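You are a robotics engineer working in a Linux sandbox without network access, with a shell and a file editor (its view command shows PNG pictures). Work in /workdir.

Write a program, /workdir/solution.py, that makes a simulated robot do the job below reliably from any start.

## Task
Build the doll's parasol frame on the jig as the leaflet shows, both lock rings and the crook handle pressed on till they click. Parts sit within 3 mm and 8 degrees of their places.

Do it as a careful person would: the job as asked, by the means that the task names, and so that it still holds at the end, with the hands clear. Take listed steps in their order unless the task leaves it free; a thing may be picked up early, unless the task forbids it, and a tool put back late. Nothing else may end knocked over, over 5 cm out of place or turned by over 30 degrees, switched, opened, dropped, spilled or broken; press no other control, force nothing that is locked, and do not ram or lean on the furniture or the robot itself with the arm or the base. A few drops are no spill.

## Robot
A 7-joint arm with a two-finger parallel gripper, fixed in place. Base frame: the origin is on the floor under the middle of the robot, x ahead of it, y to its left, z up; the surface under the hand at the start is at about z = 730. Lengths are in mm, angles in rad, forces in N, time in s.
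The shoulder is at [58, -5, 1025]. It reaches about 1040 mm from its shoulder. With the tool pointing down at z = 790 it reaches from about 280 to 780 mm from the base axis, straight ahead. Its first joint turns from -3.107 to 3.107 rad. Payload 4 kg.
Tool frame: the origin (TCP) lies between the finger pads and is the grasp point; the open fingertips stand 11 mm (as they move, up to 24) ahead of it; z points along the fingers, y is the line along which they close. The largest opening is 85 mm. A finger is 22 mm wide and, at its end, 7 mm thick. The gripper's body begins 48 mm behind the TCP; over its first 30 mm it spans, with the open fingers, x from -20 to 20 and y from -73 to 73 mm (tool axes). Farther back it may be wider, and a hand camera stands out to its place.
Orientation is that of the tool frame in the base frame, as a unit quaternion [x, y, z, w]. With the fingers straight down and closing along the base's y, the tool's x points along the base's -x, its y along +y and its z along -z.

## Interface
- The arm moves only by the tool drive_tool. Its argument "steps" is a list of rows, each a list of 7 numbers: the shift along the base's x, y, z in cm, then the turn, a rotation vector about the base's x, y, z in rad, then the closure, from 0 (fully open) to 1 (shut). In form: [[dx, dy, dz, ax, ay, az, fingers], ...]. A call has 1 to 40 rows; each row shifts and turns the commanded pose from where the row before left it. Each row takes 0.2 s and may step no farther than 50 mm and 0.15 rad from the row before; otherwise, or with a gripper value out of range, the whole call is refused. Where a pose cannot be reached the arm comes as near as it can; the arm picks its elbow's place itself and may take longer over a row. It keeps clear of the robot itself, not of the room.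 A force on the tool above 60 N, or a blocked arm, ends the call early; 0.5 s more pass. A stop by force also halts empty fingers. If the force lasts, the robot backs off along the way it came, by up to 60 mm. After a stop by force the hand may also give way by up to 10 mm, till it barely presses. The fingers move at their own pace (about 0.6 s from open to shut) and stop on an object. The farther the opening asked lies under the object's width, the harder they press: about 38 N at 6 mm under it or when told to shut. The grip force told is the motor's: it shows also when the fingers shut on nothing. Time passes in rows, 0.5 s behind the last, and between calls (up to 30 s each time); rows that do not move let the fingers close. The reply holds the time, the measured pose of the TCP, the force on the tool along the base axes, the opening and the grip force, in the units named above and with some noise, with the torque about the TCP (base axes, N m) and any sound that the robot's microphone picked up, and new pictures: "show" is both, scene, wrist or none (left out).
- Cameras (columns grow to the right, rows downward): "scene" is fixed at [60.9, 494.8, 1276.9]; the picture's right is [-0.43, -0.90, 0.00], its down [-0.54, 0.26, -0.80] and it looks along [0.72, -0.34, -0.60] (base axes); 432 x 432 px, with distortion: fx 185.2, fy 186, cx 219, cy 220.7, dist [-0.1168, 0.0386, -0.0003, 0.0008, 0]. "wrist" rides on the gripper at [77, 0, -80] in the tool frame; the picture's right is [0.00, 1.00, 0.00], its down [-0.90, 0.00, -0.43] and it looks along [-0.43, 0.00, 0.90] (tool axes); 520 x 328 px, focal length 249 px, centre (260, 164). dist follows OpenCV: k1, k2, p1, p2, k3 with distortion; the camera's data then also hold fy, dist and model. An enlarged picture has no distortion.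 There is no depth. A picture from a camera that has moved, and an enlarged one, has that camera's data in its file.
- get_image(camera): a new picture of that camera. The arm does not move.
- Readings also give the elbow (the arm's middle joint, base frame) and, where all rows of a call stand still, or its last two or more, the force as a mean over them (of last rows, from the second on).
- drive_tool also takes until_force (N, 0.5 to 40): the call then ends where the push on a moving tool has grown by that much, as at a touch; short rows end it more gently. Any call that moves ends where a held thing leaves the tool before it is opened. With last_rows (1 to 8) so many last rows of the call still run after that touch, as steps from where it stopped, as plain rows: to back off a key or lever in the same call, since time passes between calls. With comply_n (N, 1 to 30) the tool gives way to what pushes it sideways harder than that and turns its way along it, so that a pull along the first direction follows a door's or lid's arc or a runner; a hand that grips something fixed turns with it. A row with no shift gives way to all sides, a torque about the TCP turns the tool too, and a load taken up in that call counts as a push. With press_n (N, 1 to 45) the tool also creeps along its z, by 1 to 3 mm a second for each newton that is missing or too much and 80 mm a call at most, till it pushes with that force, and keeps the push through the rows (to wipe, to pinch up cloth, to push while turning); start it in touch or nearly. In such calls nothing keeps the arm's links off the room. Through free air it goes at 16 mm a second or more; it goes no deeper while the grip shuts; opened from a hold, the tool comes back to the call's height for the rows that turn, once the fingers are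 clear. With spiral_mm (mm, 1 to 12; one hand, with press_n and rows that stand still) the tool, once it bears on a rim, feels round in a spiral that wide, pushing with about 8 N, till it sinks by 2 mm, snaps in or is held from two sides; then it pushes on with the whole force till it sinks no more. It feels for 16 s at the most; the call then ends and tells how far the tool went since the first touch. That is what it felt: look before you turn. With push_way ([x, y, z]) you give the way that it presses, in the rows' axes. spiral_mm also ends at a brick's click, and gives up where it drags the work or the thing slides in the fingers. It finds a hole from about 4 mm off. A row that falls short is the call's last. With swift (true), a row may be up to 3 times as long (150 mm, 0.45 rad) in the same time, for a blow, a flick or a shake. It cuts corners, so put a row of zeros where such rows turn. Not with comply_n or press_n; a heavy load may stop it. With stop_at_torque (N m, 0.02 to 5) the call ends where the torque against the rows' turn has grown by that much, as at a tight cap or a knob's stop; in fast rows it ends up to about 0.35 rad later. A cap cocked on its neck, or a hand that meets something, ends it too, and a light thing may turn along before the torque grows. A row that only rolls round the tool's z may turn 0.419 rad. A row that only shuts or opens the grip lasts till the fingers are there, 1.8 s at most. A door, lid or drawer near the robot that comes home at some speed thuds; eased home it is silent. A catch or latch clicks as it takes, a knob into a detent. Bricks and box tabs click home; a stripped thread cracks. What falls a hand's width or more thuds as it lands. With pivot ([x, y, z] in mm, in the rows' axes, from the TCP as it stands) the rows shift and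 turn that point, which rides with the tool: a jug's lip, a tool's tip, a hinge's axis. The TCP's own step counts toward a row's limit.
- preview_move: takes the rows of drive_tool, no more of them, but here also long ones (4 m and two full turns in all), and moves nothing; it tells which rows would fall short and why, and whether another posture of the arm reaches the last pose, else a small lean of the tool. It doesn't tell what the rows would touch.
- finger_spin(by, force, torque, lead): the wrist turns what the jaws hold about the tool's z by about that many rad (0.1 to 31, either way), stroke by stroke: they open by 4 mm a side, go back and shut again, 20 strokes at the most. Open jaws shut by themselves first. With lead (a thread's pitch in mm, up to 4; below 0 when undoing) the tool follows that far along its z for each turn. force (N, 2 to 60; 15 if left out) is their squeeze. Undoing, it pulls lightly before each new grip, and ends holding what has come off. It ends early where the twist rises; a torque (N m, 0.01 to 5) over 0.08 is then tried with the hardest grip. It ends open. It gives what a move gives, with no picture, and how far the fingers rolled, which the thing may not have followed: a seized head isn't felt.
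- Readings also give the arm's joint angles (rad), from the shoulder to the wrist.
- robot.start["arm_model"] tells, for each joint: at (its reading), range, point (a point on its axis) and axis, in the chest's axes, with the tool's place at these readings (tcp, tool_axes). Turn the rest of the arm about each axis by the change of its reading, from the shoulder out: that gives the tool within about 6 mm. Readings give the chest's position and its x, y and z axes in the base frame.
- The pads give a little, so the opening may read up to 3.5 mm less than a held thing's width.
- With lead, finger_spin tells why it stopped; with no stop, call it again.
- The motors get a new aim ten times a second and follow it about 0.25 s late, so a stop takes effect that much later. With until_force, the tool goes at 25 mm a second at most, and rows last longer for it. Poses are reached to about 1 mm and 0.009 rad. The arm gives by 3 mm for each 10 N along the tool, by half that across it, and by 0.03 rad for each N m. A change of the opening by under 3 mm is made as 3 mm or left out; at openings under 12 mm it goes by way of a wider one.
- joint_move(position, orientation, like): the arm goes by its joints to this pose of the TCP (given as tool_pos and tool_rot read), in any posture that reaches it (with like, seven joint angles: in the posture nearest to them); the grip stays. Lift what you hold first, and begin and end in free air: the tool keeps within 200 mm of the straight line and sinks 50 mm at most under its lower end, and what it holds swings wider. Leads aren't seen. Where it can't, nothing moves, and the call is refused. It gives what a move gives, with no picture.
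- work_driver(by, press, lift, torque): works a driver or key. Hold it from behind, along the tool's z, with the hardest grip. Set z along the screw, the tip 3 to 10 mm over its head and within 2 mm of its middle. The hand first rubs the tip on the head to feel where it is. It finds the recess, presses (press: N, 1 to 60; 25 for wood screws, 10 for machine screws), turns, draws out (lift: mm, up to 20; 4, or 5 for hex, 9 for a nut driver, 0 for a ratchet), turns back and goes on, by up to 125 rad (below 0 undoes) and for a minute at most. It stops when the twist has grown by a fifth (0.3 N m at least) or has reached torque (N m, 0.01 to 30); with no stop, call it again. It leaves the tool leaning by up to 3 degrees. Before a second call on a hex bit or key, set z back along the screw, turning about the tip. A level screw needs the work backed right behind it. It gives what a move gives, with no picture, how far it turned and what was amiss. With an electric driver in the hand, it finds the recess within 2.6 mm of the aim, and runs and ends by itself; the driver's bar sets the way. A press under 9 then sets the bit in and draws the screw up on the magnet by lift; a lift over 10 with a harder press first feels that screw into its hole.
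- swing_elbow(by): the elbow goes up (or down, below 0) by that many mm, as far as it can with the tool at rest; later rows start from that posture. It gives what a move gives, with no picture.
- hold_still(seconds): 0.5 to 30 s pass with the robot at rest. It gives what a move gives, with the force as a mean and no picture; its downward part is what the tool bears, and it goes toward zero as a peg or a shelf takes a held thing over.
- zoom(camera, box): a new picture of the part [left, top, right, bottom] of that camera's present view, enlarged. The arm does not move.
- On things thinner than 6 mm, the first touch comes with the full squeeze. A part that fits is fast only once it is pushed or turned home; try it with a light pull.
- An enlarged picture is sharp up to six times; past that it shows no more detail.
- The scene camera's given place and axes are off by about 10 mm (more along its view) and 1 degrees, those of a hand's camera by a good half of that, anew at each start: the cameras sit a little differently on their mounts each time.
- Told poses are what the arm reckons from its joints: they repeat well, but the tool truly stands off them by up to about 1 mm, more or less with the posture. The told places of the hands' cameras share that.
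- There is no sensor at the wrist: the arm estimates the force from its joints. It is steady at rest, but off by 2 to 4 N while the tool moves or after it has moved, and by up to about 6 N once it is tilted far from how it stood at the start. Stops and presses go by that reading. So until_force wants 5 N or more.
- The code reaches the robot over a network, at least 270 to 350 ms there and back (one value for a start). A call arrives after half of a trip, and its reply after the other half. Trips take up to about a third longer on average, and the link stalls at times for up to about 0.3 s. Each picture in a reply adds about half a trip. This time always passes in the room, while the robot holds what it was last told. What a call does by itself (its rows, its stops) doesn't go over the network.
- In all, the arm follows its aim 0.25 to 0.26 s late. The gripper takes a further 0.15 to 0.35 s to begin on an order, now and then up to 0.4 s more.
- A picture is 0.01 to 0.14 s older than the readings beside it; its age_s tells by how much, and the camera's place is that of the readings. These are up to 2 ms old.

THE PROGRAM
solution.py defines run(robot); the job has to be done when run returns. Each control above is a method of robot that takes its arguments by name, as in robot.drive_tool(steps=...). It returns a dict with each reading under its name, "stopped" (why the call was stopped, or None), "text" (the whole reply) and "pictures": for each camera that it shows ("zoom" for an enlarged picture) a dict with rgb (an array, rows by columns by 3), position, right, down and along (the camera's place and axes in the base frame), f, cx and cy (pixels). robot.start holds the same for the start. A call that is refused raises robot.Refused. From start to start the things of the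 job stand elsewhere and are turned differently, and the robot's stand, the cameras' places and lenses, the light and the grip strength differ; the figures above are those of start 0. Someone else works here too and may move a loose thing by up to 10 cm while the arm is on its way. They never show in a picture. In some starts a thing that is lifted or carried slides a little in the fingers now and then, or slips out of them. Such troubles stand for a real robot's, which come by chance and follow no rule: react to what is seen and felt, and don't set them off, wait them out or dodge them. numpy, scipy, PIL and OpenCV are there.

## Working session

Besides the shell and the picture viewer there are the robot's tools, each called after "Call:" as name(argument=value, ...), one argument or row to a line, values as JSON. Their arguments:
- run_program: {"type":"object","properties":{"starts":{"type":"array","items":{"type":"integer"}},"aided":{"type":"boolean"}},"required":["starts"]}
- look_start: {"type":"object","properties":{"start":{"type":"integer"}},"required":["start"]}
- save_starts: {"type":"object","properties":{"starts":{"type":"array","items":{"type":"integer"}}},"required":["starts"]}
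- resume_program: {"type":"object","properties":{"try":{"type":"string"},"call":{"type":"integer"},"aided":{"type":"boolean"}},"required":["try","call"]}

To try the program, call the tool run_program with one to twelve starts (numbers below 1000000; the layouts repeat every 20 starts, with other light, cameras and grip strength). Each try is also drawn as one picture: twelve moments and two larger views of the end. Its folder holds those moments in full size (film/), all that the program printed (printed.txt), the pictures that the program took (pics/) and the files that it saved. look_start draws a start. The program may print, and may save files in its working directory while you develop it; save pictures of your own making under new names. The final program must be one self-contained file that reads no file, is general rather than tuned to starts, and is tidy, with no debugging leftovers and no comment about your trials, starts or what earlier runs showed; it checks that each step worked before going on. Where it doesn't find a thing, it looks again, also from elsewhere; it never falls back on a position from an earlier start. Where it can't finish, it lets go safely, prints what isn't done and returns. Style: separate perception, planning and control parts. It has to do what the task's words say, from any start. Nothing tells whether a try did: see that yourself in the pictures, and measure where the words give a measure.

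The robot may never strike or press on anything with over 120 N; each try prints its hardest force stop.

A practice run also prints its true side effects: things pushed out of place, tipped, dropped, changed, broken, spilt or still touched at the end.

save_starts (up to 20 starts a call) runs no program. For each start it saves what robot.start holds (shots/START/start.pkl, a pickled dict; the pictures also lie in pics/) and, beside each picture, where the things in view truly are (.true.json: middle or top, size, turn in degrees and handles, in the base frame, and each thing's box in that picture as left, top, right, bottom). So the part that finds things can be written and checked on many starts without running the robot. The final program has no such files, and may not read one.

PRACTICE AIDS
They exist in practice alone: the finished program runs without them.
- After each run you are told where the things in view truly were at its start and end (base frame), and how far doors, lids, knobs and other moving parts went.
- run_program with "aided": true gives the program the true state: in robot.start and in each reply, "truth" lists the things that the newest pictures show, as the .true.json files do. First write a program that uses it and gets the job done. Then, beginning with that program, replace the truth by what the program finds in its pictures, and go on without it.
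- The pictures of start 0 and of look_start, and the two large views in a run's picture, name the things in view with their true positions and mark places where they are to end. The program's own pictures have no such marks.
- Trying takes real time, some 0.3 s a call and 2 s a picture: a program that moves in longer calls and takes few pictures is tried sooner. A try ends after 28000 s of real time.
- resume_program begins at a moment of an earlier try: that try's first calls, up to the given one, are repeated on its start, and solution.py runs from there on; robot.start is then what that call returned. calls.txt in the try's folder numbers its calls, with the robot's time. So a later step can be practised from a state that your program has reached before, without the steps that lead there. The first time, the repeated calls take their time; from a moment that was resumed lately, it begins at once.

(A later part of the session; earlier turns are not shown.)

```bash
cd /workdir && cat src/00_geometry.py src/10_models.py
```

```text
"""Builds the doll's parasol frame on its jig.

The file has five parts: geometry, models of the things, perception, planning and control;
the job at its end puts them together. Lengths are in mm, angles in rad, forces in N.
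Poses are 4 x 4 matrices in the base frame unless their name says otherwise.
"""
import functools
import itertools
from dataclasses import dataclass, field

import cv2
import numpy as np
from scipy.spatial import ConvexHull
from scipy.spatial.transform import Rotation

# ======================================================================================
# Geometry
# ======================================================================================

DEG = np.pi / 180
SIXTH = np.pi / 3
UP = np.array([0.0, 0.0, 1.0])


def shift(x=0.0, y=0.0, z=0.0):
    pose = np.eye(4)
    pose[:3, 3] = x, y, z
    return pose


def turn(vector):
    pose = np.eye(4)
    pose[:3, :3] = cv2.Rodrigues(np.asarray(vector, float))[0]
    return pose


def turn_x(angle):
    return turn([angle, 0, 0])


def turn_y(angle):
    return turn([0, angle, 0])


def turn_z(angle):
    return turn([0, 0, angle])


def inverse(pose):
    result = np.eye(4)
    result[:3, :3] = pose[:3, :3].T
    result[:3, 3] = -pose[:3, :3].T @ pose[:3, 3]
    return result


def apply(pose, points):
    return np.asarray(points, float) @ pose[:3, :3].T + pose[:3, 3]


def rotation_vector(matrix):
    return Rotation.from_matrix(matrix[:3, :3]).as_rotvec()


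def nudged(pose, twist):
    """The pose moved along and turned about its own axes."""
    return pose @ shift(*twist[:3]) @ turn(twist[3:])


def twist_between(start, end):
    step = inverse(start) @ end
    return np.r_[step[:3, 3], rotation_vector(step)]


def gap(first, second):
    """Distance and angle between two poses."""
    twist = twist_between(first, second)
    return norm(twist[:3]), norm(twist[3:])


def raised(pose, height):
    return shift(z=height) @ pose


def norm(vectors):
    return np.linalg.norm(vectors, axis=-1)


def unit(vectors):
    return vectors / np.maximum(norm(vectors), 1e-9)[..., None]


def wrap(angle, period=2 * np.pi):
    return (angle + period / 2) % period - period / 2


def bearing(vector):
    return np.arctan2(vector[1], vector[0])


def heading(angle):
    return np.array([np.cos(angle), np.sin(angle), 0.0])


def yaw_of(pose):
    return bearing(pose[:3, 0])


def tilt_of(pose):
    return np.arccos(np.clip(pose[2, 2], -1, 1))


def level_pose(place, yaw):
    return shift(*place) @ turn_z(yaw)


def swing(start, end):
    """The shortest turn that takes one direction to another."""
    axis = np.cross(start, end)
    if norm(axis) < 1e-9:
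        axis = 1e-12 * np.cross(start, [0.6, 0.64, 0.48])
    return turn(axis / norm(axis) * np.arctan2(norm(axis), start @ end))


def circle(radius, z=0.0, count=48, phase=0.0):
    angles = phase + np.arange(count) * 2 * np.pi / count
    return np.c_[radius * np.cos(angles), radius * np.sin(angles), np.full(count, z)]


def rounded(corners, radius, steps=4):
    """A convex counter-clockwise outline with its corners rounded."""
    corners, outline = np.asarray(corners, float), []
    for before, corner, after in zip(np.roll(corners, 1, 0), corners, np.roll(corners, -1, 0)):
        first = bearing(corner - before) - np.pi / 2
        sweep = wrap(bearing(after - corner) - np.pi / 2 - first)
        centre = corner - heading(first + sweep / 2)[:2] * radius / np.cos(sweep / 2)
        outline += [centre + radius * heading(first + sweep * k / steps)[:2] for k in range(steps + 1)]
    return np.array(outline)


def rectangle(half_x, half_y):
    return np.array([[half_x, -half_y], [half_x, half_y], [-half_x, half_y], [-half_x, -half_y]], float)


def zero_line(grid, values):
    """The segments along which a value, given at the points of a grid, is zero."""
    both = np.dstack([grid, values + 1e-9])
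    starts = np.stack([both[:-1, :-1], both[:-1, 1:], both[1:, 1:], both[1:, :-1]], 2).reshape(-1, 4, 4)
    ends = np.roll(starts, -1, 1)
    crossed = starts[..., 3] * ends[..., 3] < 0
    starts, ends = starts[crossed], ends[crossed]
    return (starts + (ends - starts) * starts[:, 3:] / (starts[:, 3:] - ends[:, 3:]))[:, :3].reshape(-1, 2, 3)


class Shape:
    """A rigid thing: its sharp edges, its round sides and the convex solids that fill it."""

    def __init__(self):
        self.edges = np.zeros((0, 2, 3))
        self.barrels = np.zeros((0, 8))
        self.bends = []
        self.solids = []
        self._packed = None

    def loop(self, points):
        self.edges = np.concatenate([self.edges, np.stack([points, np.roll(points, -1, 0)], 1)])
        return self

    def solid(self, points, edges=True):
        """Adds the convex hull of the points."""
        points = np.asarray(points, float)
        hull = ConvexHull(points)
        _, distinct = np.unique(np.round(hull.equations, 3) + 0.0, axis=0, return_index=True)
        self.solids.append((hull.equations[distinct], points[hull.vertices]))
        if edges:
            pairs = {tuple(sorted(np.delete(face, k)))
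                     for face, plane, neighbours in zip(hull.simplices, hull.equations, hull.neighbors)
                     for k, other in enumerate(neighbours) if plane[:3] @ hull.equations[other, :3] < 0.93}
            self.edges = np.concatenate([self.edges, points[np.array(sorted(pairs))]])
        return self

    def prism(self, outline, bottom, top, edges=True):
        return self.solid([[x, y, z] for z in (bottom, top) for x, y in np.asarray(outline)[:, :2]], edges)

    def box(self, xs, ys, zs, edges=True):
        return self.solid(list(itertools.product(xs, ys, zs)), edges)

    def barrel(self, start, end, radius, end_radius=None):
        """Adds a round side, whose outline depends on where it is seen from."""
        row = np.r_[start, end, radius, radius if end_radius is None else end_radius]
        self.barrels = np.vstack([self.barrels, row])
        return self

    def bend(self, sections, radius):
        """Adds a bent tube through the origins of these poses, along their z axes."""
        rings = np.array([apply(pose, circle(radius, 0, 24)[np.arange(25) % 24]) for pose in sections])
        self.bends.append((rings, np.array(sections)[:, None, :3, 3]))
        for start, end in zip(sections[::2], sections[2::2]):
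            self.solid(np.vstack([apply(pose, circle(radius - 0.2, 0, 8)) for pose in (start, end)]), False)
        return self

    def turned(self, profile, bore=()):
        """Adds a body of revolution about z; profile and bore list (radius, z) from below."""
        for radius, z in (*profile, *bore):
            self.loop(circle(radius, z))
        for (r0, z0), (r1, z1) in zip(profile, profile[1:]):
            if z1 - z0 > 2:
                self.barrel([0, 0, z0], [0, 0, z1], r0, r1)
        if not bore:
            return self.solid(np.vstack([circle(r, z, 12) for r, z in profile]), False)
        for k in range(8):
            ring = [circle(r, z, 16)[[2 * k, 2 * k + 1, (2 * k + 2) % 16]] for r, z in profile]
            ring += [circle(r / np.cos(np.pi / 8), z, 8)[[k, (k + 1) % 8]] for r, z in bore]
            self.solid(np.vstack(ring), False)
        return self

    def add(self, other, pose):
        self.edges = np.concatenate([self.edges, apply(pose, other.edges)])
        ends = [apply(pose, other.barrels[:, k:k + 3]) for k in (0, 3)]
        self.barrels = np.vstack([self.barrels, np.c_[ends[0], ends[1], other.barrels[:, 6:]]])
        self.bends += [(apply(pose, rings), apply(pose, spine)) for rings, spine in other.bends]
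        self.solids += [(planes @ inverse(pose), apply(pose, corners)) for planes, corners in other.solids]
        return self

    def outline(self, eye):
        """All edges, with the sides of the barrels and the bends as they are seen from the eye."""
        start, end, radii = self.barrels[:, :3], self.barrels[:, 3:6], self.barrels[:, 6:]
        axis = unit(end - start)
        towards = eye - start
        towards = towards - axis * np.sum(towards * axis, 1, keepdims=True)
        cosine = np.minimum(radii[:, 0] / np.maximum(norm(towards), 1e-6), 1)[:, None]
        front, side = unit(towards) * cosine, np.cross(axis, unit(towards)) * np.sqrt(1 - cosine ** 2)
        sides = [np.stack([start + out * radii[:, :1], end + out * radii[:, 1:]], 1)
                 for out in (front + side, front - side)]
        contours = [zero_line(rings, np.sum((rings - spine) * (eye - rings), 2)) for rings, spine in self.bends]
        return np.concatenate([self.edges, *sides, *contours])

    @property
    def corners(self):
        return np.vstack([corners for _, corners in self.solids])

    @property
    def spheres(self):
        """Middles and radii of spheres round the solids."""
        if self._packed is None:
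            middles = np.array([(c.min(0) + c.max(0)) / 2 for _, c in self.solids])
            self._packed = middles, np.array([norm(c - m).max() for (_, c), m in zip(self.solids, middles)])
        return self._packed

    def hides(self, points, eye, margin=-0.12):
        """Which of the points this shape, grown by the margin, hides from the eye."""
        hidden = np.zeros(len(points), bool)
        if not self.solids or not len(points):
            return hidden
        rays = eye - points
        middles, radii = self.spheres
        offsets = middles[:, None] - points
        along = np.clip(np.sum(offsets * rays, 2) / np.sum(rays * rays, 1), 0, 1)
        near = norm(offsets - along[..., None] * rays) < radii[:, None] + max(margin, 0)
        for k in np.flatnonzero(near.any(1)):
            which = np.flatnonzero(near[k] & ~hidden)
            planes = self.solids[k][0]
            height = points[which] @ planes[:, :3].T + planes[:, 3] - margin
            rate = rays[which] @ planes[:, :3].T
            crossing = -height / np.where(np.abs(rate) < 1e-9, 1e-9, rate)
            enter = np.where(rate <= -1e-9, crossing, 0).max(1, initial=0)
            leave = np.where(rate > -1e-9, crossing, 1).min(1, initial=1)
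            hidden[which] = enter < leave
        return hidden

    def clearance(self, points, limit):
        """For each point, a lower bound of its distance from the shape, up to the limit."""
        result = np.full(len(points), float(limit))
        middles, radii = self.spheres
        near = norm(middles[:, None] - points) < radii[:, None] + limit
        for k in np.flatnonzero(near.any(1)):
            planes, which = self.solids[k][0], np.flatnonzero(near[k])
            result[which] = np.minimum(result[which], (points[which] @ planes[:, :3].T + planes[:, 3]).max(1))
        return result


# ======================================================================================
# Models of the things and of the hand
# ======================================================================================

TABLE_Z = 730.0
SLAB_TOP = 12.0
LANES = (-85, -51, -17, 17, 51, 85)
STICK_TOP = 200.0
PIN_RADIUS = 16.1
MAX_OPENING = 85.0


def jig_shape():
    """Origin under the stick on the table, x towards a fork."""
    jig = Shape().prism(rounded(circle(165, 0, 6)[:, :2], 20), 0, 16)
    jig.turned([(49.9, 16), (49.9, 26), (47.9, 28)]).turned([(9.5, 28), (9.5, 34)])
    jig.solid(np.vstack([circle(r, z, 6, SIXTH / 2) for r, z in ((5.2, 34), (5.2, 168), (4.2, 170))]))
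    jig.turned([(3.03, 170), (3.03, 198.85), (1.9, STICK_TOP)])
    fork = Shape().box((128, 140), (-11, 11), (16, 40))
    for side in (1, -1):
        fork.solid([(x, side * y, z) for x in (128, 140) for y, z in ((3.1, 40), (11, 40), (11, 49), (5.7, 49))])
    for k in range(6):
        jig.add(fork, turn_z(k * SIXTH))
    return jig


def hub_shape(top):
    """The notch or the runner: origin in the middle of the underside, x along a slot."""
    mirror = turn_z(SIXTH) @ np.diag([1, -1, 1, 1.0])
    ridge = heading(SIXTH / 2)

    def both_sides(points):
        return np.vstack([points, apply(mirror, points)])

    def at(radius, z):
        return radius * ridge + [0, 0, z]

    sector = Shape().solid(both_sides([(x, 3.17, z) for x in (9.2, 25.03) for z in (0, 9)]
                                      + [at(25.45, 0), at(25.45, 9)]), False)
    lip = Shape().solid([(x, 3.17, z) for x in (19.2, 25.03) for z in (9, 12)] + [(20.15, 4.36, 14.5), (24.7, 4.36, 14.5)]
                        + [at(22.17, 9), at(22.17, 12), at(23.27, 14.5), at(25.45, 9), at(25.45, 14.5)], False)
    lines = [[(10, 3.17, 0), (25.03, 3.17, 0), at(25.45, 0), at(25.45, 14.5), (24.7, 4.36, 14.5), (20.15, 4.36, 14.5),
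              at(23.27, 14.5)],
             [(25.03, 3.17, 0), (25.03, 3.17, 12), (24.7, 4.36, 14.5)],
             [(10, 3.17, 9), (19.2, 3.17, 9), at(22.17, 9)],
             [(19.2, 3.17, 9), (19.2, 3.17, 12), (25.03, 3.17, 12)],
             [(19.2, 3.17, 12), (20.15, 4.36, 14.5)]]
    lip.edges = np.array([pair for line in lines for pair in zip(line, line[1:])], float)
    sector.add(lip, np.eye(4)).add(lip, mirror)
    hub = Shape().turned([(10.5, 0), (10.5, top - 1), (9.5, top)])
    hub.loop(circle(5.48, top, 6, SIXTH / 2)).loop(circle(5.48, 0, 6, SIXTH / 2))
    for k in range(6):
        hub.add(sector, turn_z(k * SIXTH))
    return hub


def tube_shape(radius, height, bevel, bore, lead_in):
    """A ring that is the same either way up: origin in the middle of the underside."""
    return Shape().turned([(radius - bevel, 0), (radius, bevel), (radius, height - bevel), (radius - bevel, height)],
                          [(bore + lead_in, 0), (bore, lead_in), (bore, height - lead_in), (bore + lead_in, height)])


def cup_shape():
    """Origin in the middle of the open underside."""
    cup = Shape().turned([(14.6, 0), (15, 0.4), (15, 9.3), (15, 11.75), (14.05, 13)], [(12.45, 0), (12.45, 10)])
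    return cup.loop(circle(3.35, 13)).loop(circle(3.85, 10)).solid(np.vstack([circle(13.9, z, 12) for z in (10, 13)]), False)


def crook_shape():
    """Origin in the middle of the socket's mouth, the hook towards x."""
    sections = [shift(18, 0, 41) @ turn_y(angle) @ shift(-18) for angle in np.linspace(0, 3.45, 25)]
    crook = Shape().turned([(6.5, 0), (6.5, 16.6), (6.5, 41.1)]).bend(sections, 6.4)
    return crook.loop(apply(sections[-1], circle(6.4)))


def rod_shape(near, far, half_width, half_height, bevel):
    """A rib's or stretcher's bar and cross pin: origin in the pin, x along the bar."""
    profile = [(x, side * z) for side in (1, -1) for x, z in (
        (near, half_height - bevel), (near + bevel, half_height), (far - bevel, half_height), (far, half_height - bevel))]
    rod = Shape().solid([(x, y, z) for x, z in profile for y in (-half_width, half_width)])
    return rod.add(Shape().turned([(1.5, -6.2), (1.5, 6.2)]), turn_x(np.pi / 2))


def rib_shape():
    rib = rod_shape(-4, 148.7, 2.5, 3.85, 2.4)
    for side in (1, -1):
        section = ((2.5, -3), (3.85, -3), (5.87, 12.1), (4.55, 12.1), (2.5, 3.85))
        rib.solid([(x, side * y, z) for x in (63.85, 80) for y, z in section])
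    return rib


def slab_shape(half_x, half_y):
    return Shape().prism(rounded(rectangle(half_x, half_y), 8, 3), 0, SLAB_TOP)


def board_shape():
    """Origin under the middle, y from the hubs' pegs to the crook's socket."""
    board = slab_shape(85, 145)
    board.add(Shape().turned([(13.2, 12), (13.2, 26)], [(7.1, 12), (7.1, 26)]), shift(30, 105))
    board.add(Shape().turned([(21, 12), (21, 15)], [(15.8, 12), (15.8, 15)]), shift(42, 35))
    for x in (-42, 42):
        board.add(Shape().turned([(4, 12), (4, 21), (3, 22)]), shift(x, -105))
        board.add(Shape().turned([(14, 12), (14, 18)]).turned([(9.5, 18), (9.5, 23)]), shift(x, -35))
    board.add(Shape().turned([(4.5, 12), (4.5, 22)]), shift(-42, 35))
    return board.add(Shape().turned([(7, 12), (7, 16)]).turned([(2.5, 16), (2.5, 22)]), shift(-42, 105))


def rack_shape():
    """Origin under the middle, x along the rods from pin to tip."""
    rack = slab_shape(150, 107.5)
    for x in (-112, -68, -10, 105.3):
        rack.box((x - 4, x + 4), (-100, 100), (12, 22))
        for lane, side in itertools.product(LANES, (1, -1)):
            rack.box((x - 4, x + 4), (lane + side * 3.6, lane + side * 7.4), (22, 26))
    return rack


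def leaflet_shape():
    """Origin in the middle of the sheet's lower edge, x towards its back."""
    sheet = np.array([[0, -210, 0], [145, -210, 265], [145, 210, 265], [0, 210, 0]], float)
    return Shape().loop(sheet).solid(np.vstack([sheet, [[193, -210, 0], [193, 210, 0]]]), False)


def fingertip(opening):
    """How far the fingertips stand ahead of the TCP."""
    return np.sqrt(57.15 ** 2 - (opening / 2 - 5.3) ** 2) - 32.45


@functools.cache
def pads_shape(opening):
    pads, tip, half = Shape(), fingertip(opening), opening / 2
    for side in (1, -1):
        pads.box((-11, 11), (side * half, side * (half + 6.6)), (tip - 37.5, tip))
        pads.box((-8, 8), (side * (half + 6), side * (half + 13.5)), (tip - 40, tip - 6), False)
    return pads


@functools.cache
def links_shape(opening):
    """The fingers behind their pads, the gripper's body and the wrist, in the tool frame."""
    hand, tip, half = Shape(), fingertip(opening), opening / 2
    for side in (1, -1):
        links = ((half, tip - 36), (half + 17, tip - 36), (half + 31, tip - 50), (62 + 0.13 * opening, -62 - 0.33 * opening),
                 (30, -100), (5, -80))
        hand.solid([(x, side * y, z) for x in (-19.5, 19.5) for y, z in links], False)
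    hand.box((-20, 20), (-25, 25), (-100, -48), False).box((-55, -30), (-18, 18), (-119, -81), False)
    return hand.solid(np.vstack([circle(r, z, 10) for r, z in ((39, -99), (39, -230), (50, -280), (50, -350))]), False)


@functools.cache
def bulk_shape(opening):
    """All of the hand but the pads, with its cameras."""
    hand = Shape().add(links_shape(opening), np.eye(4)).box((35, 82), (-46, 46), (-165, -130), False)
    bracket = ((84, -80), (99, -99), (80, -113), (60, -92), (37, -124), (37, -112))
    return hand.solid([(x, y, z) for y in (-16, 16) for x, z in bracket], False)


def tool_axes(side, lean=0.0):
    """The tool pointing down with its camera towards the bearing `side`, and leaning over to it."""
    return turn_z(side) @ turn_x(np.pi) @ turn_y(-lean)


@dataclass(eq=False)
class Body:
    """A shape at a pose. In a fit it may stray from that pose by `slack`, along and about its axes."""
    shape: Shape
    pose: np.ndarray
    slack: tuple = (0,) * 6
    in_hand: bool = False
    score: float = 0.0
    evidence: float = 0.0
    spread: np.ndarray = None


@dataclass(eq=False)
class Grip:
    """The tool's pose in a part's frame, closing along the part's y."""
    pose: np.ndarray
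    width: float
    cost: float

    @property
    def opening(self):
        return max(self.width + 12, 17)


def pinch(width, lean, x, z, cost):
    """The grip that has the pads' lowest corners at x and z."""
    pose = shift(x, 0, z) @ tool_axes(0, lean) @ shift(-11 if lean >= 0 else 11, 0, -fingertip(width))
    return Grip(pose, width, cost)


def round_grips(width, floor, top, cost=0.0):
    """Grips across a round side that reaches from floor to top; leaning ones let the stick pass the hand."""
    grips = []
    for lean, x in ((0, 11), (15, 6), (25, 2), (32, 1), (38, 1), (44, 1), (45, 3), (45, 8), (58, 3.5)):
        covered = top - floor - x * np.tan(lean * DEG)
        if covered > 3:
            grips.append(pinch(width, lean * DEG, x, floor, cost + 6 / covered + (lean / 40) ** 2))
    return grips


def with_flipped(grips, height):
    """Adds the grips that take the part from its other end."""
    flip = shift(z=height) @ turn_x(np.pi)
    return grips + [Grip(flip @ grip.pose, grip.width, grip.cost + 1) for grip in grips]


def rod_grips(width, half_height, places, leans):
    return [pinch(width, lean * DEG, x + (11 if lean >= 0 else -11), -half_height - under, cost + abs(x - places[0]) / 20)
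            for x in places for lean in leans for under, cost in ((4, 0), (-1, 1.5))]


def crook_grips():
    grips = [pinch(13, lean * DEG, x, 33, abs(lean) / 30) for lean, x in ((0, 15), (15, 9), (-15, -7), (30, 3), (-30, -3))]
    return grips + [Grip(grip.pose @ turn_z(np.pi), grip.width, grip.cost - 0.3) for grip in grips]


def colour(brightness, redness, blueness):
    """The least and the greatest tints of a colour: logarithms of ratios, taken against the table top."""
    return np.array([brightness, redness, blueness], np.float32).T


ANY = colour((-9, 9), (-9, 9), (-9, 9))
TABLE_TOP = colour((-0.5, 0.2), (-0.03, 0.03), (-0.04, 0.04))
WOOD = colour((-0.6, 0.3), (0.28, 0.40), (-0.36, -0.18))
BAMBOO = colour((-0.1, 0.5), (0.17, 0.27), (-0.45, -0.15))
BLUE = colour((-0.7, 0.0), (-0.16, -0.04), (0.25, 0.38))
WHITE = colour((0.25, 0.8), (0.07, 0.16), (0.05, 0.16))
BLACK = colour((-2.5, -0.6), (0.05, 0.20), (0.0, 0.2))
GREEN = colour((-1.6, -0.4), (-0.80, -0.16), (-0.45, -0.05))
GOLD = colour((-0.9, 0.3), (0.22, 0.45), (-1.6, -0.6))
RED = colour((-1.0, -0.1), (0.70, 1.50), (-0.2, 0.2))
BROWN = colour((-1.2, -0.55), (0.36, 0.65), (-0.3, -0.02))


@dataclass(eq=False)
class Kind:
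    """A kind of part. Its twins are the poses in which it looks the same."""
    name: str
    shape: Shape
    colour: np.ndarray
    grips: list
    turns: int = 1
    flip_height: float = 0.0

    def twins(self):
        count = self.turns or 24
        flips = [np.eye(4)] + [shift(z=self.flip_height) @ turn_x(np.pi)] * bool(self.flip_height)
        return [flip @ turn_z(2 * np.pi * k / count) for flip in flips for k in range(count)]

    def middle(self):
        return (self.shape.corners.min(0) + self.shape.corners.max(0)) / 2

    def radius(self):
        return norm(self.shape.corners - self.middle).max()

    def lying(self, up):
        """The pose with this own direction upwards, the middle over the origin and the lowest point at z = 0."""
        pose = swing(up, UP) @ shift(*-self.middle)
        return raised(pose, -apply(pose, self.shape.corners)[:, 2].min())

    def lies(self):
        """The distinct ways in which the part may lie or lean."""
        ups, symmetries = [], np.array(self.twins)[:, :3, :3]
        for tilt, spin in itertools.product(np.arange(0, 181, 15) * DEG, np.arange(0, 360, 15) * DEG):
            up = np.sin(tilt) * heading(spin) + np.cos(tilt) * UP
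            if all((symmetries @ up @ other).max() < np.cos(9 * DEG) for other in ups):
                ups.append(up)
        return [pose for pose in map(self.lying, ups) if apply(pose, self.middle)[2] < 35]


HUB_RIM_GRIPS = with_flipped(round_grips(50.1, 1.5, 12, 0.8), 14.5)
NOTCH = Kind("notch", hub_shape(24), BLACK, round_grips(21, 15.5, 23) + HUB_RIM_GRIPS, 6)
RUNNER = Kind("runner", hub_shape(44), GREEN, round_grips(21, 22, 43) + HUB_RIM_GRIPS, 6)
RING = Kind("lock ring", tube_shape(25, 8, 1, 10.75, 1.4), WHITE, round_grips(50, 1.2, 7), 0, 8)
SLEEVE = Kind("sleeve", tube_shape(8.8, 22, 0.5, 5.35, 1.15), GOLD, round_grips(17.6, 4, 21.5), 0, 22)
CUP = Kind("tip cup", cup_shape(), GOLD, with_flipped(round_grips(30, 1.5, 12.5), 13) + round_grips(30, 4, 12.5), 0)
COLLAR = Kind("collar", tube_shape(8.95, 11, 2.2, 3.3, 1.05), RED, round_grips(17.8, 1.2, 8.8), 0, 11)
CROOK = Kind("crook handle", crook_shape(), BROWN, crook_grips())
RIB = Kind("rib", rib_shape(), BAMBOO, rod_grips(5, 3.85, (50, 44), (8, 4, 0, -12, -22, -32, -42)))
STRETCHER = Kind("stretcher", rod_shape(-3, 86.2, 1.95, 2.9, 1.8), RED,
                 rod_grips(3.9, 2.9, (47, 43, 39), (-20, -25, -15, -32)))


@dataclass(eq=False)
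class Part(Body):
    kind: Kind = None
    placed: bool = False

    @property
    def middle(self):
        return apply(self.pose, self.kind.middle)


@dataclass(eq=False)
class Fixture:
    """A thing that stands on the table: the level and the outline of its coloured patch, how many times that
    outline repeats in a turn, and the parts that the fixture holds at first."""
    name: str
    shape: Shape
    colour: np.ndarray
    level: float
    patch: np.ndarray
    turns: int
    holds: list = field(default_factory=list)


JIG = Fixture("jig", jig_shape(), BLUE, 16, circle(165, 0, 6), 6)
LEAFLET = Fixture("leaflet", leaflet_shape(), WHITE, 0, np.c_[rectangle(15, 210) + [15, 0], np.zeros(4)], 1)
BOARD = Fixture("board", board_shape(), WOOD, SLAB_TOP, np.c_[rectangle(85, 145), np.zeros(4)], 2,
                [(RING, shift(-42, -35, 18)), (RING, shift(42, -35, 18)), (SLEEVE, shift(-42, 35, 12)),
                 (COLLAR, shift(-42, 105, 16)), (CROOK, shift(29.8, 105, 12.4) @ turn_y(3.7 * DEG))])
RACK = Fixture("rack", rack_shape(), WOOD, SLAB_TOP, np.c_[rectangle(150, 107.5), np.zeros(4)], 2,
               [(kind, shift(x, lane, z)) for kind, x, z in ((RIB, -25, 25.85), (STRETCHER, -132, 24.9)) for lane in LANES])
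FIXTURES = (JIG, BOARD, RACK, LEAFLET)
```

```bash
cd /workdir && cat src/20_fitting.py src/30_finding.py
```

```text
# ======================================================================================
# Perception: pictures and the fitting of shapes to them
# ======================================================================================

NOMINAL_MOUNT = np.array([[0, -0.9029, -0.4298, 77.0], [1, 0, 0, 0], [0, -0.4298, 0.9029, -80.0], [0, 0, 0, 1]])
NOMINAL_MOUNT[:3, :3] = Rotation.from_matrix(NOMINAL_MOUNT[:3, :3]).as_matrix()


class View:
    """A picture without distortion, with the camera that took it."""

    def __init__(self, picture, mount=None, opening=85.0):
        self.focal, self.centre = picture["f"], np.array([picture["cx"], picture["cy"]], float)
        self.rgb = np.ascontiguousarray(picture["rgb"])
        if picture.get("dist") is not None and np.any(picture["dist"]):
            lens = np.array([[self.focal, 0, self.centre[0]], [0, picture.get("fy", self.focal), self.centre[1]], [0, 0, 1]])
            ideal = lens.copy()
            ideal[1, 1] = self.focal
            self.rgb = cv2.undistort(self.rgb, lens, np.asarray(picture["dist"], float), None, ideal)
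        self.size = np.array(self.rgb.shape[1::-1])
        told = shift(*picture["position"])
        told[:3, :3] = Rotation.from_matrix(np.c_[picture["right"], picture["down"], picture["along"]]).as_matrix()
        self.mount = mount
        self.tool = told if mount is None else told @ inverse(NOMINAL_MOUNT)
        shapes = [] if mount is None else [pads_shape(round(opening)), links_shape(round(opening))]
        self.fingers = [Body(shape, np.eye(4), in_hand=True) for shape in shapes]
        self.tone = cv2.GaussianBlur(np.sqrt(self.rgb.astype(np.float32) + 6), (0, 0), 0.8)
        self.noise = 0.02 + float(np.median(norm(np.diff(self.tone[::4], axis=1))))

    @property
    def camera(self):
        return self.tool if self.mount is None else self.tool @ self.mount.pose

    @property
    def eye(self):
        return self.camera[:3, 3]

    def tint(self):
        """Each pixel's brightness, redness and blueness against the green table top; None if that doesn't show."""
        red, green, blue = np.log(self.rgb.astype(np.float32) + 4).transpose(2, 0, 1)
        tint = np.dstack([(red + green + blue) / 3, red - green, blue - green])
        table = tint[(tint[..., 0] > 4) & (tint[..., 1:].max(2) < 0.02) & (np.abs(tint[..., 1:].sum(2) + 0.25) < 0.15)]
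        return tint - np.median(table, 0) if len(table) > 0.03 * red.size else None

    def pose_of(self, body):
        return self.tool @ body.pose if body.in_hand else body.pose

    def project(self, points):
        local = apply(inverse(self.camera), points)
        return self.centre + self.focal * local[..., :2] / np.maximum(local[..., 2:], 1.0) - PIXEL_MIDDLE

    def rays(self, pixels):
        flat = (np.asarray(pixels, float) + PIXEL_MIDDLE - self.centre) / self.focal
        return unit(np.concatenate([flat, np.ones_like(flat[..., :1])], -1) @ self.camera[:3, :3].T)

    def on_level(self, pixels, z):
        rays = self.rays(pixels)
        return self.eye + rays * (z - self.eye[2]) / np.minimum(rays[..., 2:], -1e-3)

    def scale_at(self, point):
        """Pixels for each mm at that point."""
        return self.focal / max(apply(inverse(self.camera), point)[2], 20.0)

    def frames(self, pixels, border=2):
        return np.all((pixels >= border) & (pixels <= self.size - 1 - border), -1)

    def hidden(self, points, bodies, margin=0.4):
        """Which points the fingers or the given bodies, grown by the margin, hide."""
        hidden = np.zeros(len(points), bool)
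        for body in [*bodies, *self.fingers]:
            back = inverse(self.pose_of(body))
            grown = max(margin, FINGER_MARGIN) if body in self.fingers else margin
            hidden |= body.shape.hides(apply(back, points), apply(back, self.eye), grown)
        return hidden

    def edge_samples(self, body, others=(), spacing=5.0, border=2):
        """Points on the body's visible edges (own frame), their pixels and the edges' normals there."""
        pose = self.pose_of(body)
        eye = apply(inverse(pose), self.eye)
        edges = body.shape.outline(eye)
        lengths = norm(np.diff(self.project(apply(pose, edges)), axis=1)[:, 0])
        ends = np.cumsum(np.minimum(lengths, 1500))
        marks = np.arange(spacing / 2, ends[-1], spacing)
        which = np.searchsorted(ends, marks)
        part = 1 - (ends[which] - marks) / np.minimum(lengths[which], 1500)
        along = edges[which, 1] - edges[which, 0]
        points = edges[which, 0] + part[:, None] * along
        pixels = self.project(apply(pose, points))
        keep = np.flatnonzero(self.frames(pixels, border))
        keep = keep[~body.shape.hides(points[keep], eye)]
        keep = keep[~self.hidden(apply(pose, points[keep]), [other for other in others if other is not body], -0.12)]
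        tangents = unit(self.project(apply(pose, points[keep] + 0.01 * unit(along[keep]))) - pixels[keep])
        return points[keep], pixels[keep], tangents[:, ::-1] * [1, -1]

    def steps(self, pixels, normals, reach):
        """The brightness or colour steps along each normal: their offsets and their strengths (0 to 1)."""
        offsets = np.arange(-reach - 2, reach + 3, dtype=np.float32)
        profile = 0
        for aside in (-1.5, 0, 1.5):
            start = pixels + aside * normals[:, ::-1] * [1, -1]
            grid = (start[:, None] + offsets[None, :, None] * normals[:, None]).astype(np.float32)
            profile = profile + cv2.remap(self.tone, grid, None, cv2.INTER_LINEAR, borderMode=cv2.BORDER_REPLICATE)
        slope = norm(profile[:, 2:] - profile[:, :-2]) / 6
        before, middle, after = slope[:, :-2], slope[:, 1:-1], slope[:, 2:]
        peak = (middle >= before) & (middle > after)
        where = offsets[2:-2] + 0.5 * (before - after) / np.minimum(before - 2 * middle + after, -1e-6) * peak
        strength = peak * middle ** 2 / (middle ** 2 + (3 * self.noise) ** 2) * (middle > 1.2 * self.noise)
        best = np.argsort(-middle * peak, 1)[:, :6]
        return np.take_along_axis(where, best, 1), np.take_along_axis(strength, best, 1)


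PIXEL_MIDDLE = 0.5
FINGER_MARGIN = 1.0
SAMPLES_PER_VIEW = 60
CHANCE_SCORE = 0.25


def pixel_rates(view, body, points, normals):
    """How far the samples move along their normals as the body, the camera's mount and the tool are nudged."""
    to_camera = inverse(view.camera) @ view.pose_of(body)
    local = apply(to_camera, points)
    across = np.c_[normals, -np.sum(normals * local[:, :2], 1) / local[:, 2]] * view.focal / local[:, 2:]
    own = across @ to_camera[:3, :3]
    return np.c_[own, np.cross(points, own)], -np.c_[across, np.cross(local, across)]


def fit(views, bodies, others=(), reach=8.0, mount_slack=None, wobble=0.0, finest=1.0):
    """Moves the bodies until their edges lie on those in the pictures, and scores each from 0 to 1.

    reach is how far off (pixels) they may be at first. With mount_slack the hand camera's mount is
    fitted too; with wobble (mm) each picture may have been taken that far from its told place.
    """
    mount = views[0].mount
    movers = [*bodies, *([mount] if mount_slack is not None else [])]
    slack = np.concatenate([body.slack for body in bodies] + [mount_slack] * (mount_slack is not None)
                           + [np.r_[[wobble] * 3, [wobble / 600] * 3]] * len(views))
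    free = slack > 0
    origins, told = [mover.pose for mover in movers], [view.tool for view in views]
    total = np.zeros(len(slack))
    rounds = max(int(np.ceil(np.log2(max(reach / finest, 1)))), 1)
    normal = np.eye(free.sum())
    for width in [*np.geomspace(reach / 1.5, finest, rounds + 1), finest]:
        rates, places, strengths, shares, owners = [], [], [], [], []
        for v, view in enumerate(views):
            for b, body in enumerate(bodies):
                points, pixels, normals = view.edge_samples(body, [*others, *bodies], 4.0 + width)
                if not len(points):
                    continue
                rate = np.zeros((len(points), len(slack)))
                rate[:, 6 * b:6 * b + 6], by_camera = pixel_rates(view, body, points, normals)
                if mount_slack is not None:
                    rate[:, 6 * len(bodies):6 * len(movers)] = by_camera
                if not body.in_hand:
                    rate[:, 6 * (len(movers) + v):6 * (len(movers) + v + 1)] = by_camera
                where, strength = view.steps(pixels, normals, int(2.5 * width) + 1)
                rates.append(rate[:, free] * slack[free])
                places.append(where)
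                strengths.append(strength)
                shares.append(np.full(len(points), min(1.0, SAMPLES_PER_VIEW / len(points))))
                owners.append(np.full(len(points), b))
        if not rates:
            for body in bodies:
                body.score, body.evidence, body.spread = 0.0, 0.0, np.array(body.slack, float)
            break
        rates, places, strengths, shares, owners = map(np.concatenate, (rates, places, strengths, shares, owners))
        step, so_far = np.zeros(free.sum()), total[free] / slack[free]
        for _ in range(8):
            likeness = strengths * np.exp(-0.5 * ((places - (rates @ step)[:, None]) / width) ** 2)
            support = likeness.sum(1)
            aim = (likeness * places).sum(1) / np.maximum(support, 1e-9)
            weight = shares * support / (support + 0.25) / (0.6 * width) ** 2
            normal = rates.T @ (rates * weight[:, None]) + np.eye(len(step))
            step = np.linalg.solve(normal, rates.T @ (weight * aim) - so_far)
        total[free] += step * slack[free]
        for k, (mover, origin) in enumerate(zip(movers, origins)):
            mover.pose = nudged(origin, total[6 * k:6 * k + 6])
        if wobble:
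            for k, (view, tool) in enumerate(zip(views, told), len(movers)):
                view.tool = nudged(tool @ mount.pose, total[6 * k:6 * k + 6]) @ inverse(mount.pose)
        spread = np.zeros(len(slack))
        spread[free] = np.sqrt(np.diag(np.linalg.inv(normal))) * slack[free]
        for b, body in enumerate(bodies):
            mine = owners == b
            body.score = float(likeness[mine].max(1).sum() / (mine.sum() + 5))
            body.evidence = (body.score - CHANCE_SCORE) * np.sqrt(mine.sum())
            body.spread = spread[6 * b:6 * b + 6]
    for view, tool in zip(views, told):
        view.tool = tool
    return total[6 * len(movers):].reshape(-1, 6)


def best_fit(views, body, poses, others, reach):
    """Fits the body from each of the poses, and leaves it at the one with the most evidence."""
    others = [other for other in others if other is not body]
    trials = [Body(body.shape, pose, body.slack, body.in_hand) for pose in poses]
    for trial in trials:
        fit(views, [trial], others, reach)
    best = max(trials, key=lambda trial: trial.evidence)
    body.pose, body.score, body.evidence, body.spread = best.pose, best.score, best.evidence, best.spread
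    return trials


# ======================================================================================
# Perception: finding things
# ======================================================================================

LEVEL_STEP = 7.0
SEEN, FOUND = 0.38, 0.48


class Chart:
    """A square of the table as the views show it, redrawn as from straight above in cells."""

    def __init__(self, views, middle, half, cell):
        self.views, self.cell = views, cell
        steps = np.arange(-int(half / cell), int(half / cell)) * cell
        self.places = np.stack(np.meshgrid(steps, steps), -1) + middle[:2]
        self.layer = functools.cache(self._layer)
        self.slopes = functools.cache(self._slopes)

    def _layer(self, view, height):
        """Where the cells at this height lie in the view, and which of them it shows."""
        points = np.dstack([self.places, np.full(self.places.shape[:2], TABLE_Z + height)])
        pixels = view.project(points).astype(np.float32)
        shown = view.frames(pixels, 3)
        shown[shown] = ~view.hidden(points[shown], [], 4.0)
        return pixels, cv2.erode(shown.astype(np.float32), np.ones((3, 3)))

    def _slopes(self, level):
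        """For eight directions, how well an edge across that direction shows in each cell at this level."""
        total = 0
        for view in self.views:
            pixels, shown = self.layer(view, level * LEVEL_STEP)
            blur = 0.3 * max(norm(np.diff(pixels[len(pixels) // 2], axis=0))[len(pixels) // 2], 1)
            tone = cv2.remap(cv2.GaussianBlur(view.tone, (0, 0), blur), cv2.resize(pixels, None, fx=2, fy=2), None, 1)
            dx, dy = cv2.Scharr(tone, -1, 1, 0) / 32, cv2.Scharr(tone, -1, 0, 1) / 32
            xx, yy, xy = (dx * dx).sum(2), (dy * dy).sum(2), (dx * dy).sum(2)
            strength, angle = (xx + yy) / (xx + yy + 0.25 ** 2), 0.5 * np.arctan2(2 * xy, xx - yy)
            maps = np.array([cv2.resize(strength * np.cos(angle - k * np.pi / 8) ** 8, shown.shape, interpolation=cv2.INTER_AREA)
                             for k in range(8)], np.float32)
            total = total + (maps - maps.mean(0)) * shown / len(self.views)
        return total

    def colours(self, colour, height, on_table=False):
        """How well each cell at this height has the colour, from 0 to 1."""
        total, count = np.zeros(self.places.shape[:2], np.float32), 1e-6
        for view in self.views:
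            if view.tint is not None:
                pixels, shown = self.layer(view, height)
                off = np.maximum(np.maximum(colour[0] - view.tint, view.tint - colour[1]), 0) / [0.15, 0.04, 0.05]
                likeness = cv2.remap(np.exp(-0.5 * np.sum(off ** 2, 2)).astype(np.float32), pixels, None, cv2.INTER_LINEAR)
                if on_table:
                    behind = (view.on_level(pixels, TABLE_Z)[..., :2] - self.places[0, 0]) / self.cell
                    likeness *= cv2.remap(self.table, behind.astype(np.float32), None, cv2.INTER_NEAREST)
                total, count = total + shown * likeness, count + shown
        return total / count

    def footprint(self, points, grown=0.0):
        """The cells that the convex outline of these points covers."""
        mask = np.zeros(self.places.shape[:2], np.uint8)
        outline = cv2.convexHull(np.round(16 * (points[:, :2] - self.places[0, 0]) / self.cell).astype(np.int32))
        cv2.fillConvexPoly(mask, outline, 1, shift=4)
        if grown:
            cv2.polylines(mask, [outline], True, 1, 2 * round(grown / self.cell), shift=4)
        return mask

    def find_fixture(self, fixture):
        """The score and the pose with which the fixture's patch best covers its colour, with table top around it."""
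        colours = self.colours(fixture.colour, fixture.level) - self.colours(TABLE_TOP, fixture.level)
        stencil, matches = Chart([], np.zeros(2), norm(fixture.patch).max() + 40, self.cell), []
        for yaw in np.arange(0, 2 * np.pi / fixture.turns, 2.5 * DEG):
            patch, whole = apply(turn_z(yaw), fixture.patch), apply(turn_z(yaw), fixture.shape.corners)
            inside = stencil.footprint(patch)
            around = stencil.footprint(patch, 20) & ~inside & ~stencil.footprint(whole)
            score = cv2.filter2D(colours, -1, inside / inside.sum() - around / around.sum(), borderType=cv2.BORDER_CONSTANT)
            matches.append((score.max() / 2, level_pose([*self.places.reshape(-1, 2)[score.argmax()], TABLE_Z], yaw)))
        return max(matches, key=lambda match: match[0])

    def table(self):
        """The cells of the table top, with all that stands on it."""
        bare = cv2.morphologyEx((self.colours(TABLE_TOP, 0) > 0.6).astype(np.uint8), cv2.MORPH_OPEN, np.ones((3, 3)))
        _, labels, stats, _ = cv2.connectedComponentsWithStats(bare)
        large = np.flatnonzero(stats[1:, cv2.CC_STAT_AREA] * self.cell ** 2 > 100 ** 2) + 1
        return cv2.erode(self.footprint(self.places[np.isin(labels, large)]) if len(large) else bare, np.ones((3, 3)))

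    def spots(self, kind, known):
        """The likeliest places of a part, by its colour, leaving out what the known bodies explain."""
        unknown = self.table.copy()
        for body in known:
            unknown &= ~self.footprint(apply(body.pose, body.shape.corners), 8)
        size, likeness = min(kind.radius / 2, 12) / self.cell, 0
        for height in (8, 22, 36):
            odd = np.maximum(self.colours(ANY, height, True) - sum(self.colours(c, height) for c in (TABLE_TOP, WOOD, BLUE)), 0)
            layer = (self.colours(kind.colour, height, True) + 0.15 * odd) * unknown
            likeness = np.maximum(likeness, cv2.GaussianBlur(layer, (0, 0), size) - cv2.GaussianBlur(layer, (0, 0), 3 * size))
        spots = []
        while len(spots) < 12 and likeness.max() > 0.02:
            place = self.places.reshape(-1, 2)[likeness.argmax()]
            spots.append((likeness.max(), np.r_[place, TABLE_Z + 18]))
            likeness[norm(self.places - place) < kind.radius + 20] = 0
        return spots

    def scan(self, shape, pose, yaws, count=100):
        """For each yaw, the score and pose of the best match of a shape that lies as in the pose, anywhere."""
        points, angles = edges_from_above(shape, pose, count)
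        levels = np.round((points[:, 2] - TABLE_Z) / LEVEL_STEP).astype(int)
        reach = int(norm(points[:, :2]).max() / self.cell) + 2
        size = len(self.places) - 2 * reach
        matches = []
        for yaw in yaws:
            cells = np.round(apply(turn_z(yaw), points)[:, :2] / self.cell).astype(int) + reach
            ways = np.round((angles + yaw) * 8 / np.pi).astype(int) % 8
            total = np.zeros((size, size), np.float32)
            for (x, y), way, level in zip(cells, ways, levels):
                total += self.slopes(level)[way, y:y + size, x:x + size]
            y, x = np.unravel_index(total.argmax(), total.shape)
            matches.append((total[y, x] / len(points), shift(*self.places[y + reach, x + reach]) @ turn_z(yaw) @ pose))
        return matches


def edges_from_above(shape, pose, count):
    """So many points on the edges that show from above, and the bearings of the edges' normals."""
    eye = apply(inverse(pose), pose[:3, 3] + 1e4 * UP)
    edges = shape.outline(eye)
    along = np.diff(apply(pose, edges), axis=1)[:, 0]
    ends = np.cumsum(norm(along[:, :2]) * (np.abs(along[:, 2]) < 2 * norm(along[:, :2])))
    marks = (np.arange(6 * count) + 0.5) * ends[-1] / (6 * count)
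    which = np.searchsorted(ends, marks)
    points = edges[which, 1] - ((ends[which] - marks) / norm(along[which, :2]))[:, None] * np.diff(edges[which], axis=1)[:, 0]
    keep = np.flatnonzero(~shape.hides(points, eye, -0.02))
    keep = keep[np.linspace(0, len(keep) - 1, count).astype(int)]
    return apply(pose, points[keep]), bearing(along[which[keep]].T) + np.pi / 2


def locate(kind, views, place, supports, others):
    """The part as the close views show it near this place, lying in any way on one of the support levels."""
    cell = 1.0 + kind.radius / 60
    chart = Chart(views, place, 1.7 * kind.radius + 24, cell)
    step = min(15 * DEG, 2 * cell / kind.radius) if kind.turns == 1 else 15 * DEG
    matches = [match for lie, support in itertools.product(kind.lies, supports)
               for match in chart.scan(kind.shape, raised(lie, TABLE_Z + support), np.arange(0, 2 * np.pi, step), 70)]
    starts = []
    for _, pose in sorted(matches, key=lambda match: -match[0])[:300]:
        if len(starts) < 8 and all(apart(kind, pose, other) > 5 for other in starts):
            starts.append(pose)
    part = Part(kind.shape, starts[0], slack_for(kind, [3, 3, 3, 0.12, 0.12, 0.12]), kind=kind)
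    best_fit(views, part, starts, others, 2 * views[0].scale_at(place))
    return part


def slack_for(kind, slack):
    """Round parts show no turn about their axis."""
    return np.array(slack, float) * [1, 1, 1, 1, 1, kind.turns > 0]


def apart(kind, first, second):
    """How far a part's points must move to get from one pose to the other, or to a twin of it."""
    marks = kind.middle + kind.radius * np.vstack([np.eye(3), -np.eye(3)])[slice(None) if kind.turns else [2, 5]]
    return min(norm(apply(first, marks) - apply(second @ twin, marks)).max() for twin in kind.twins)
```

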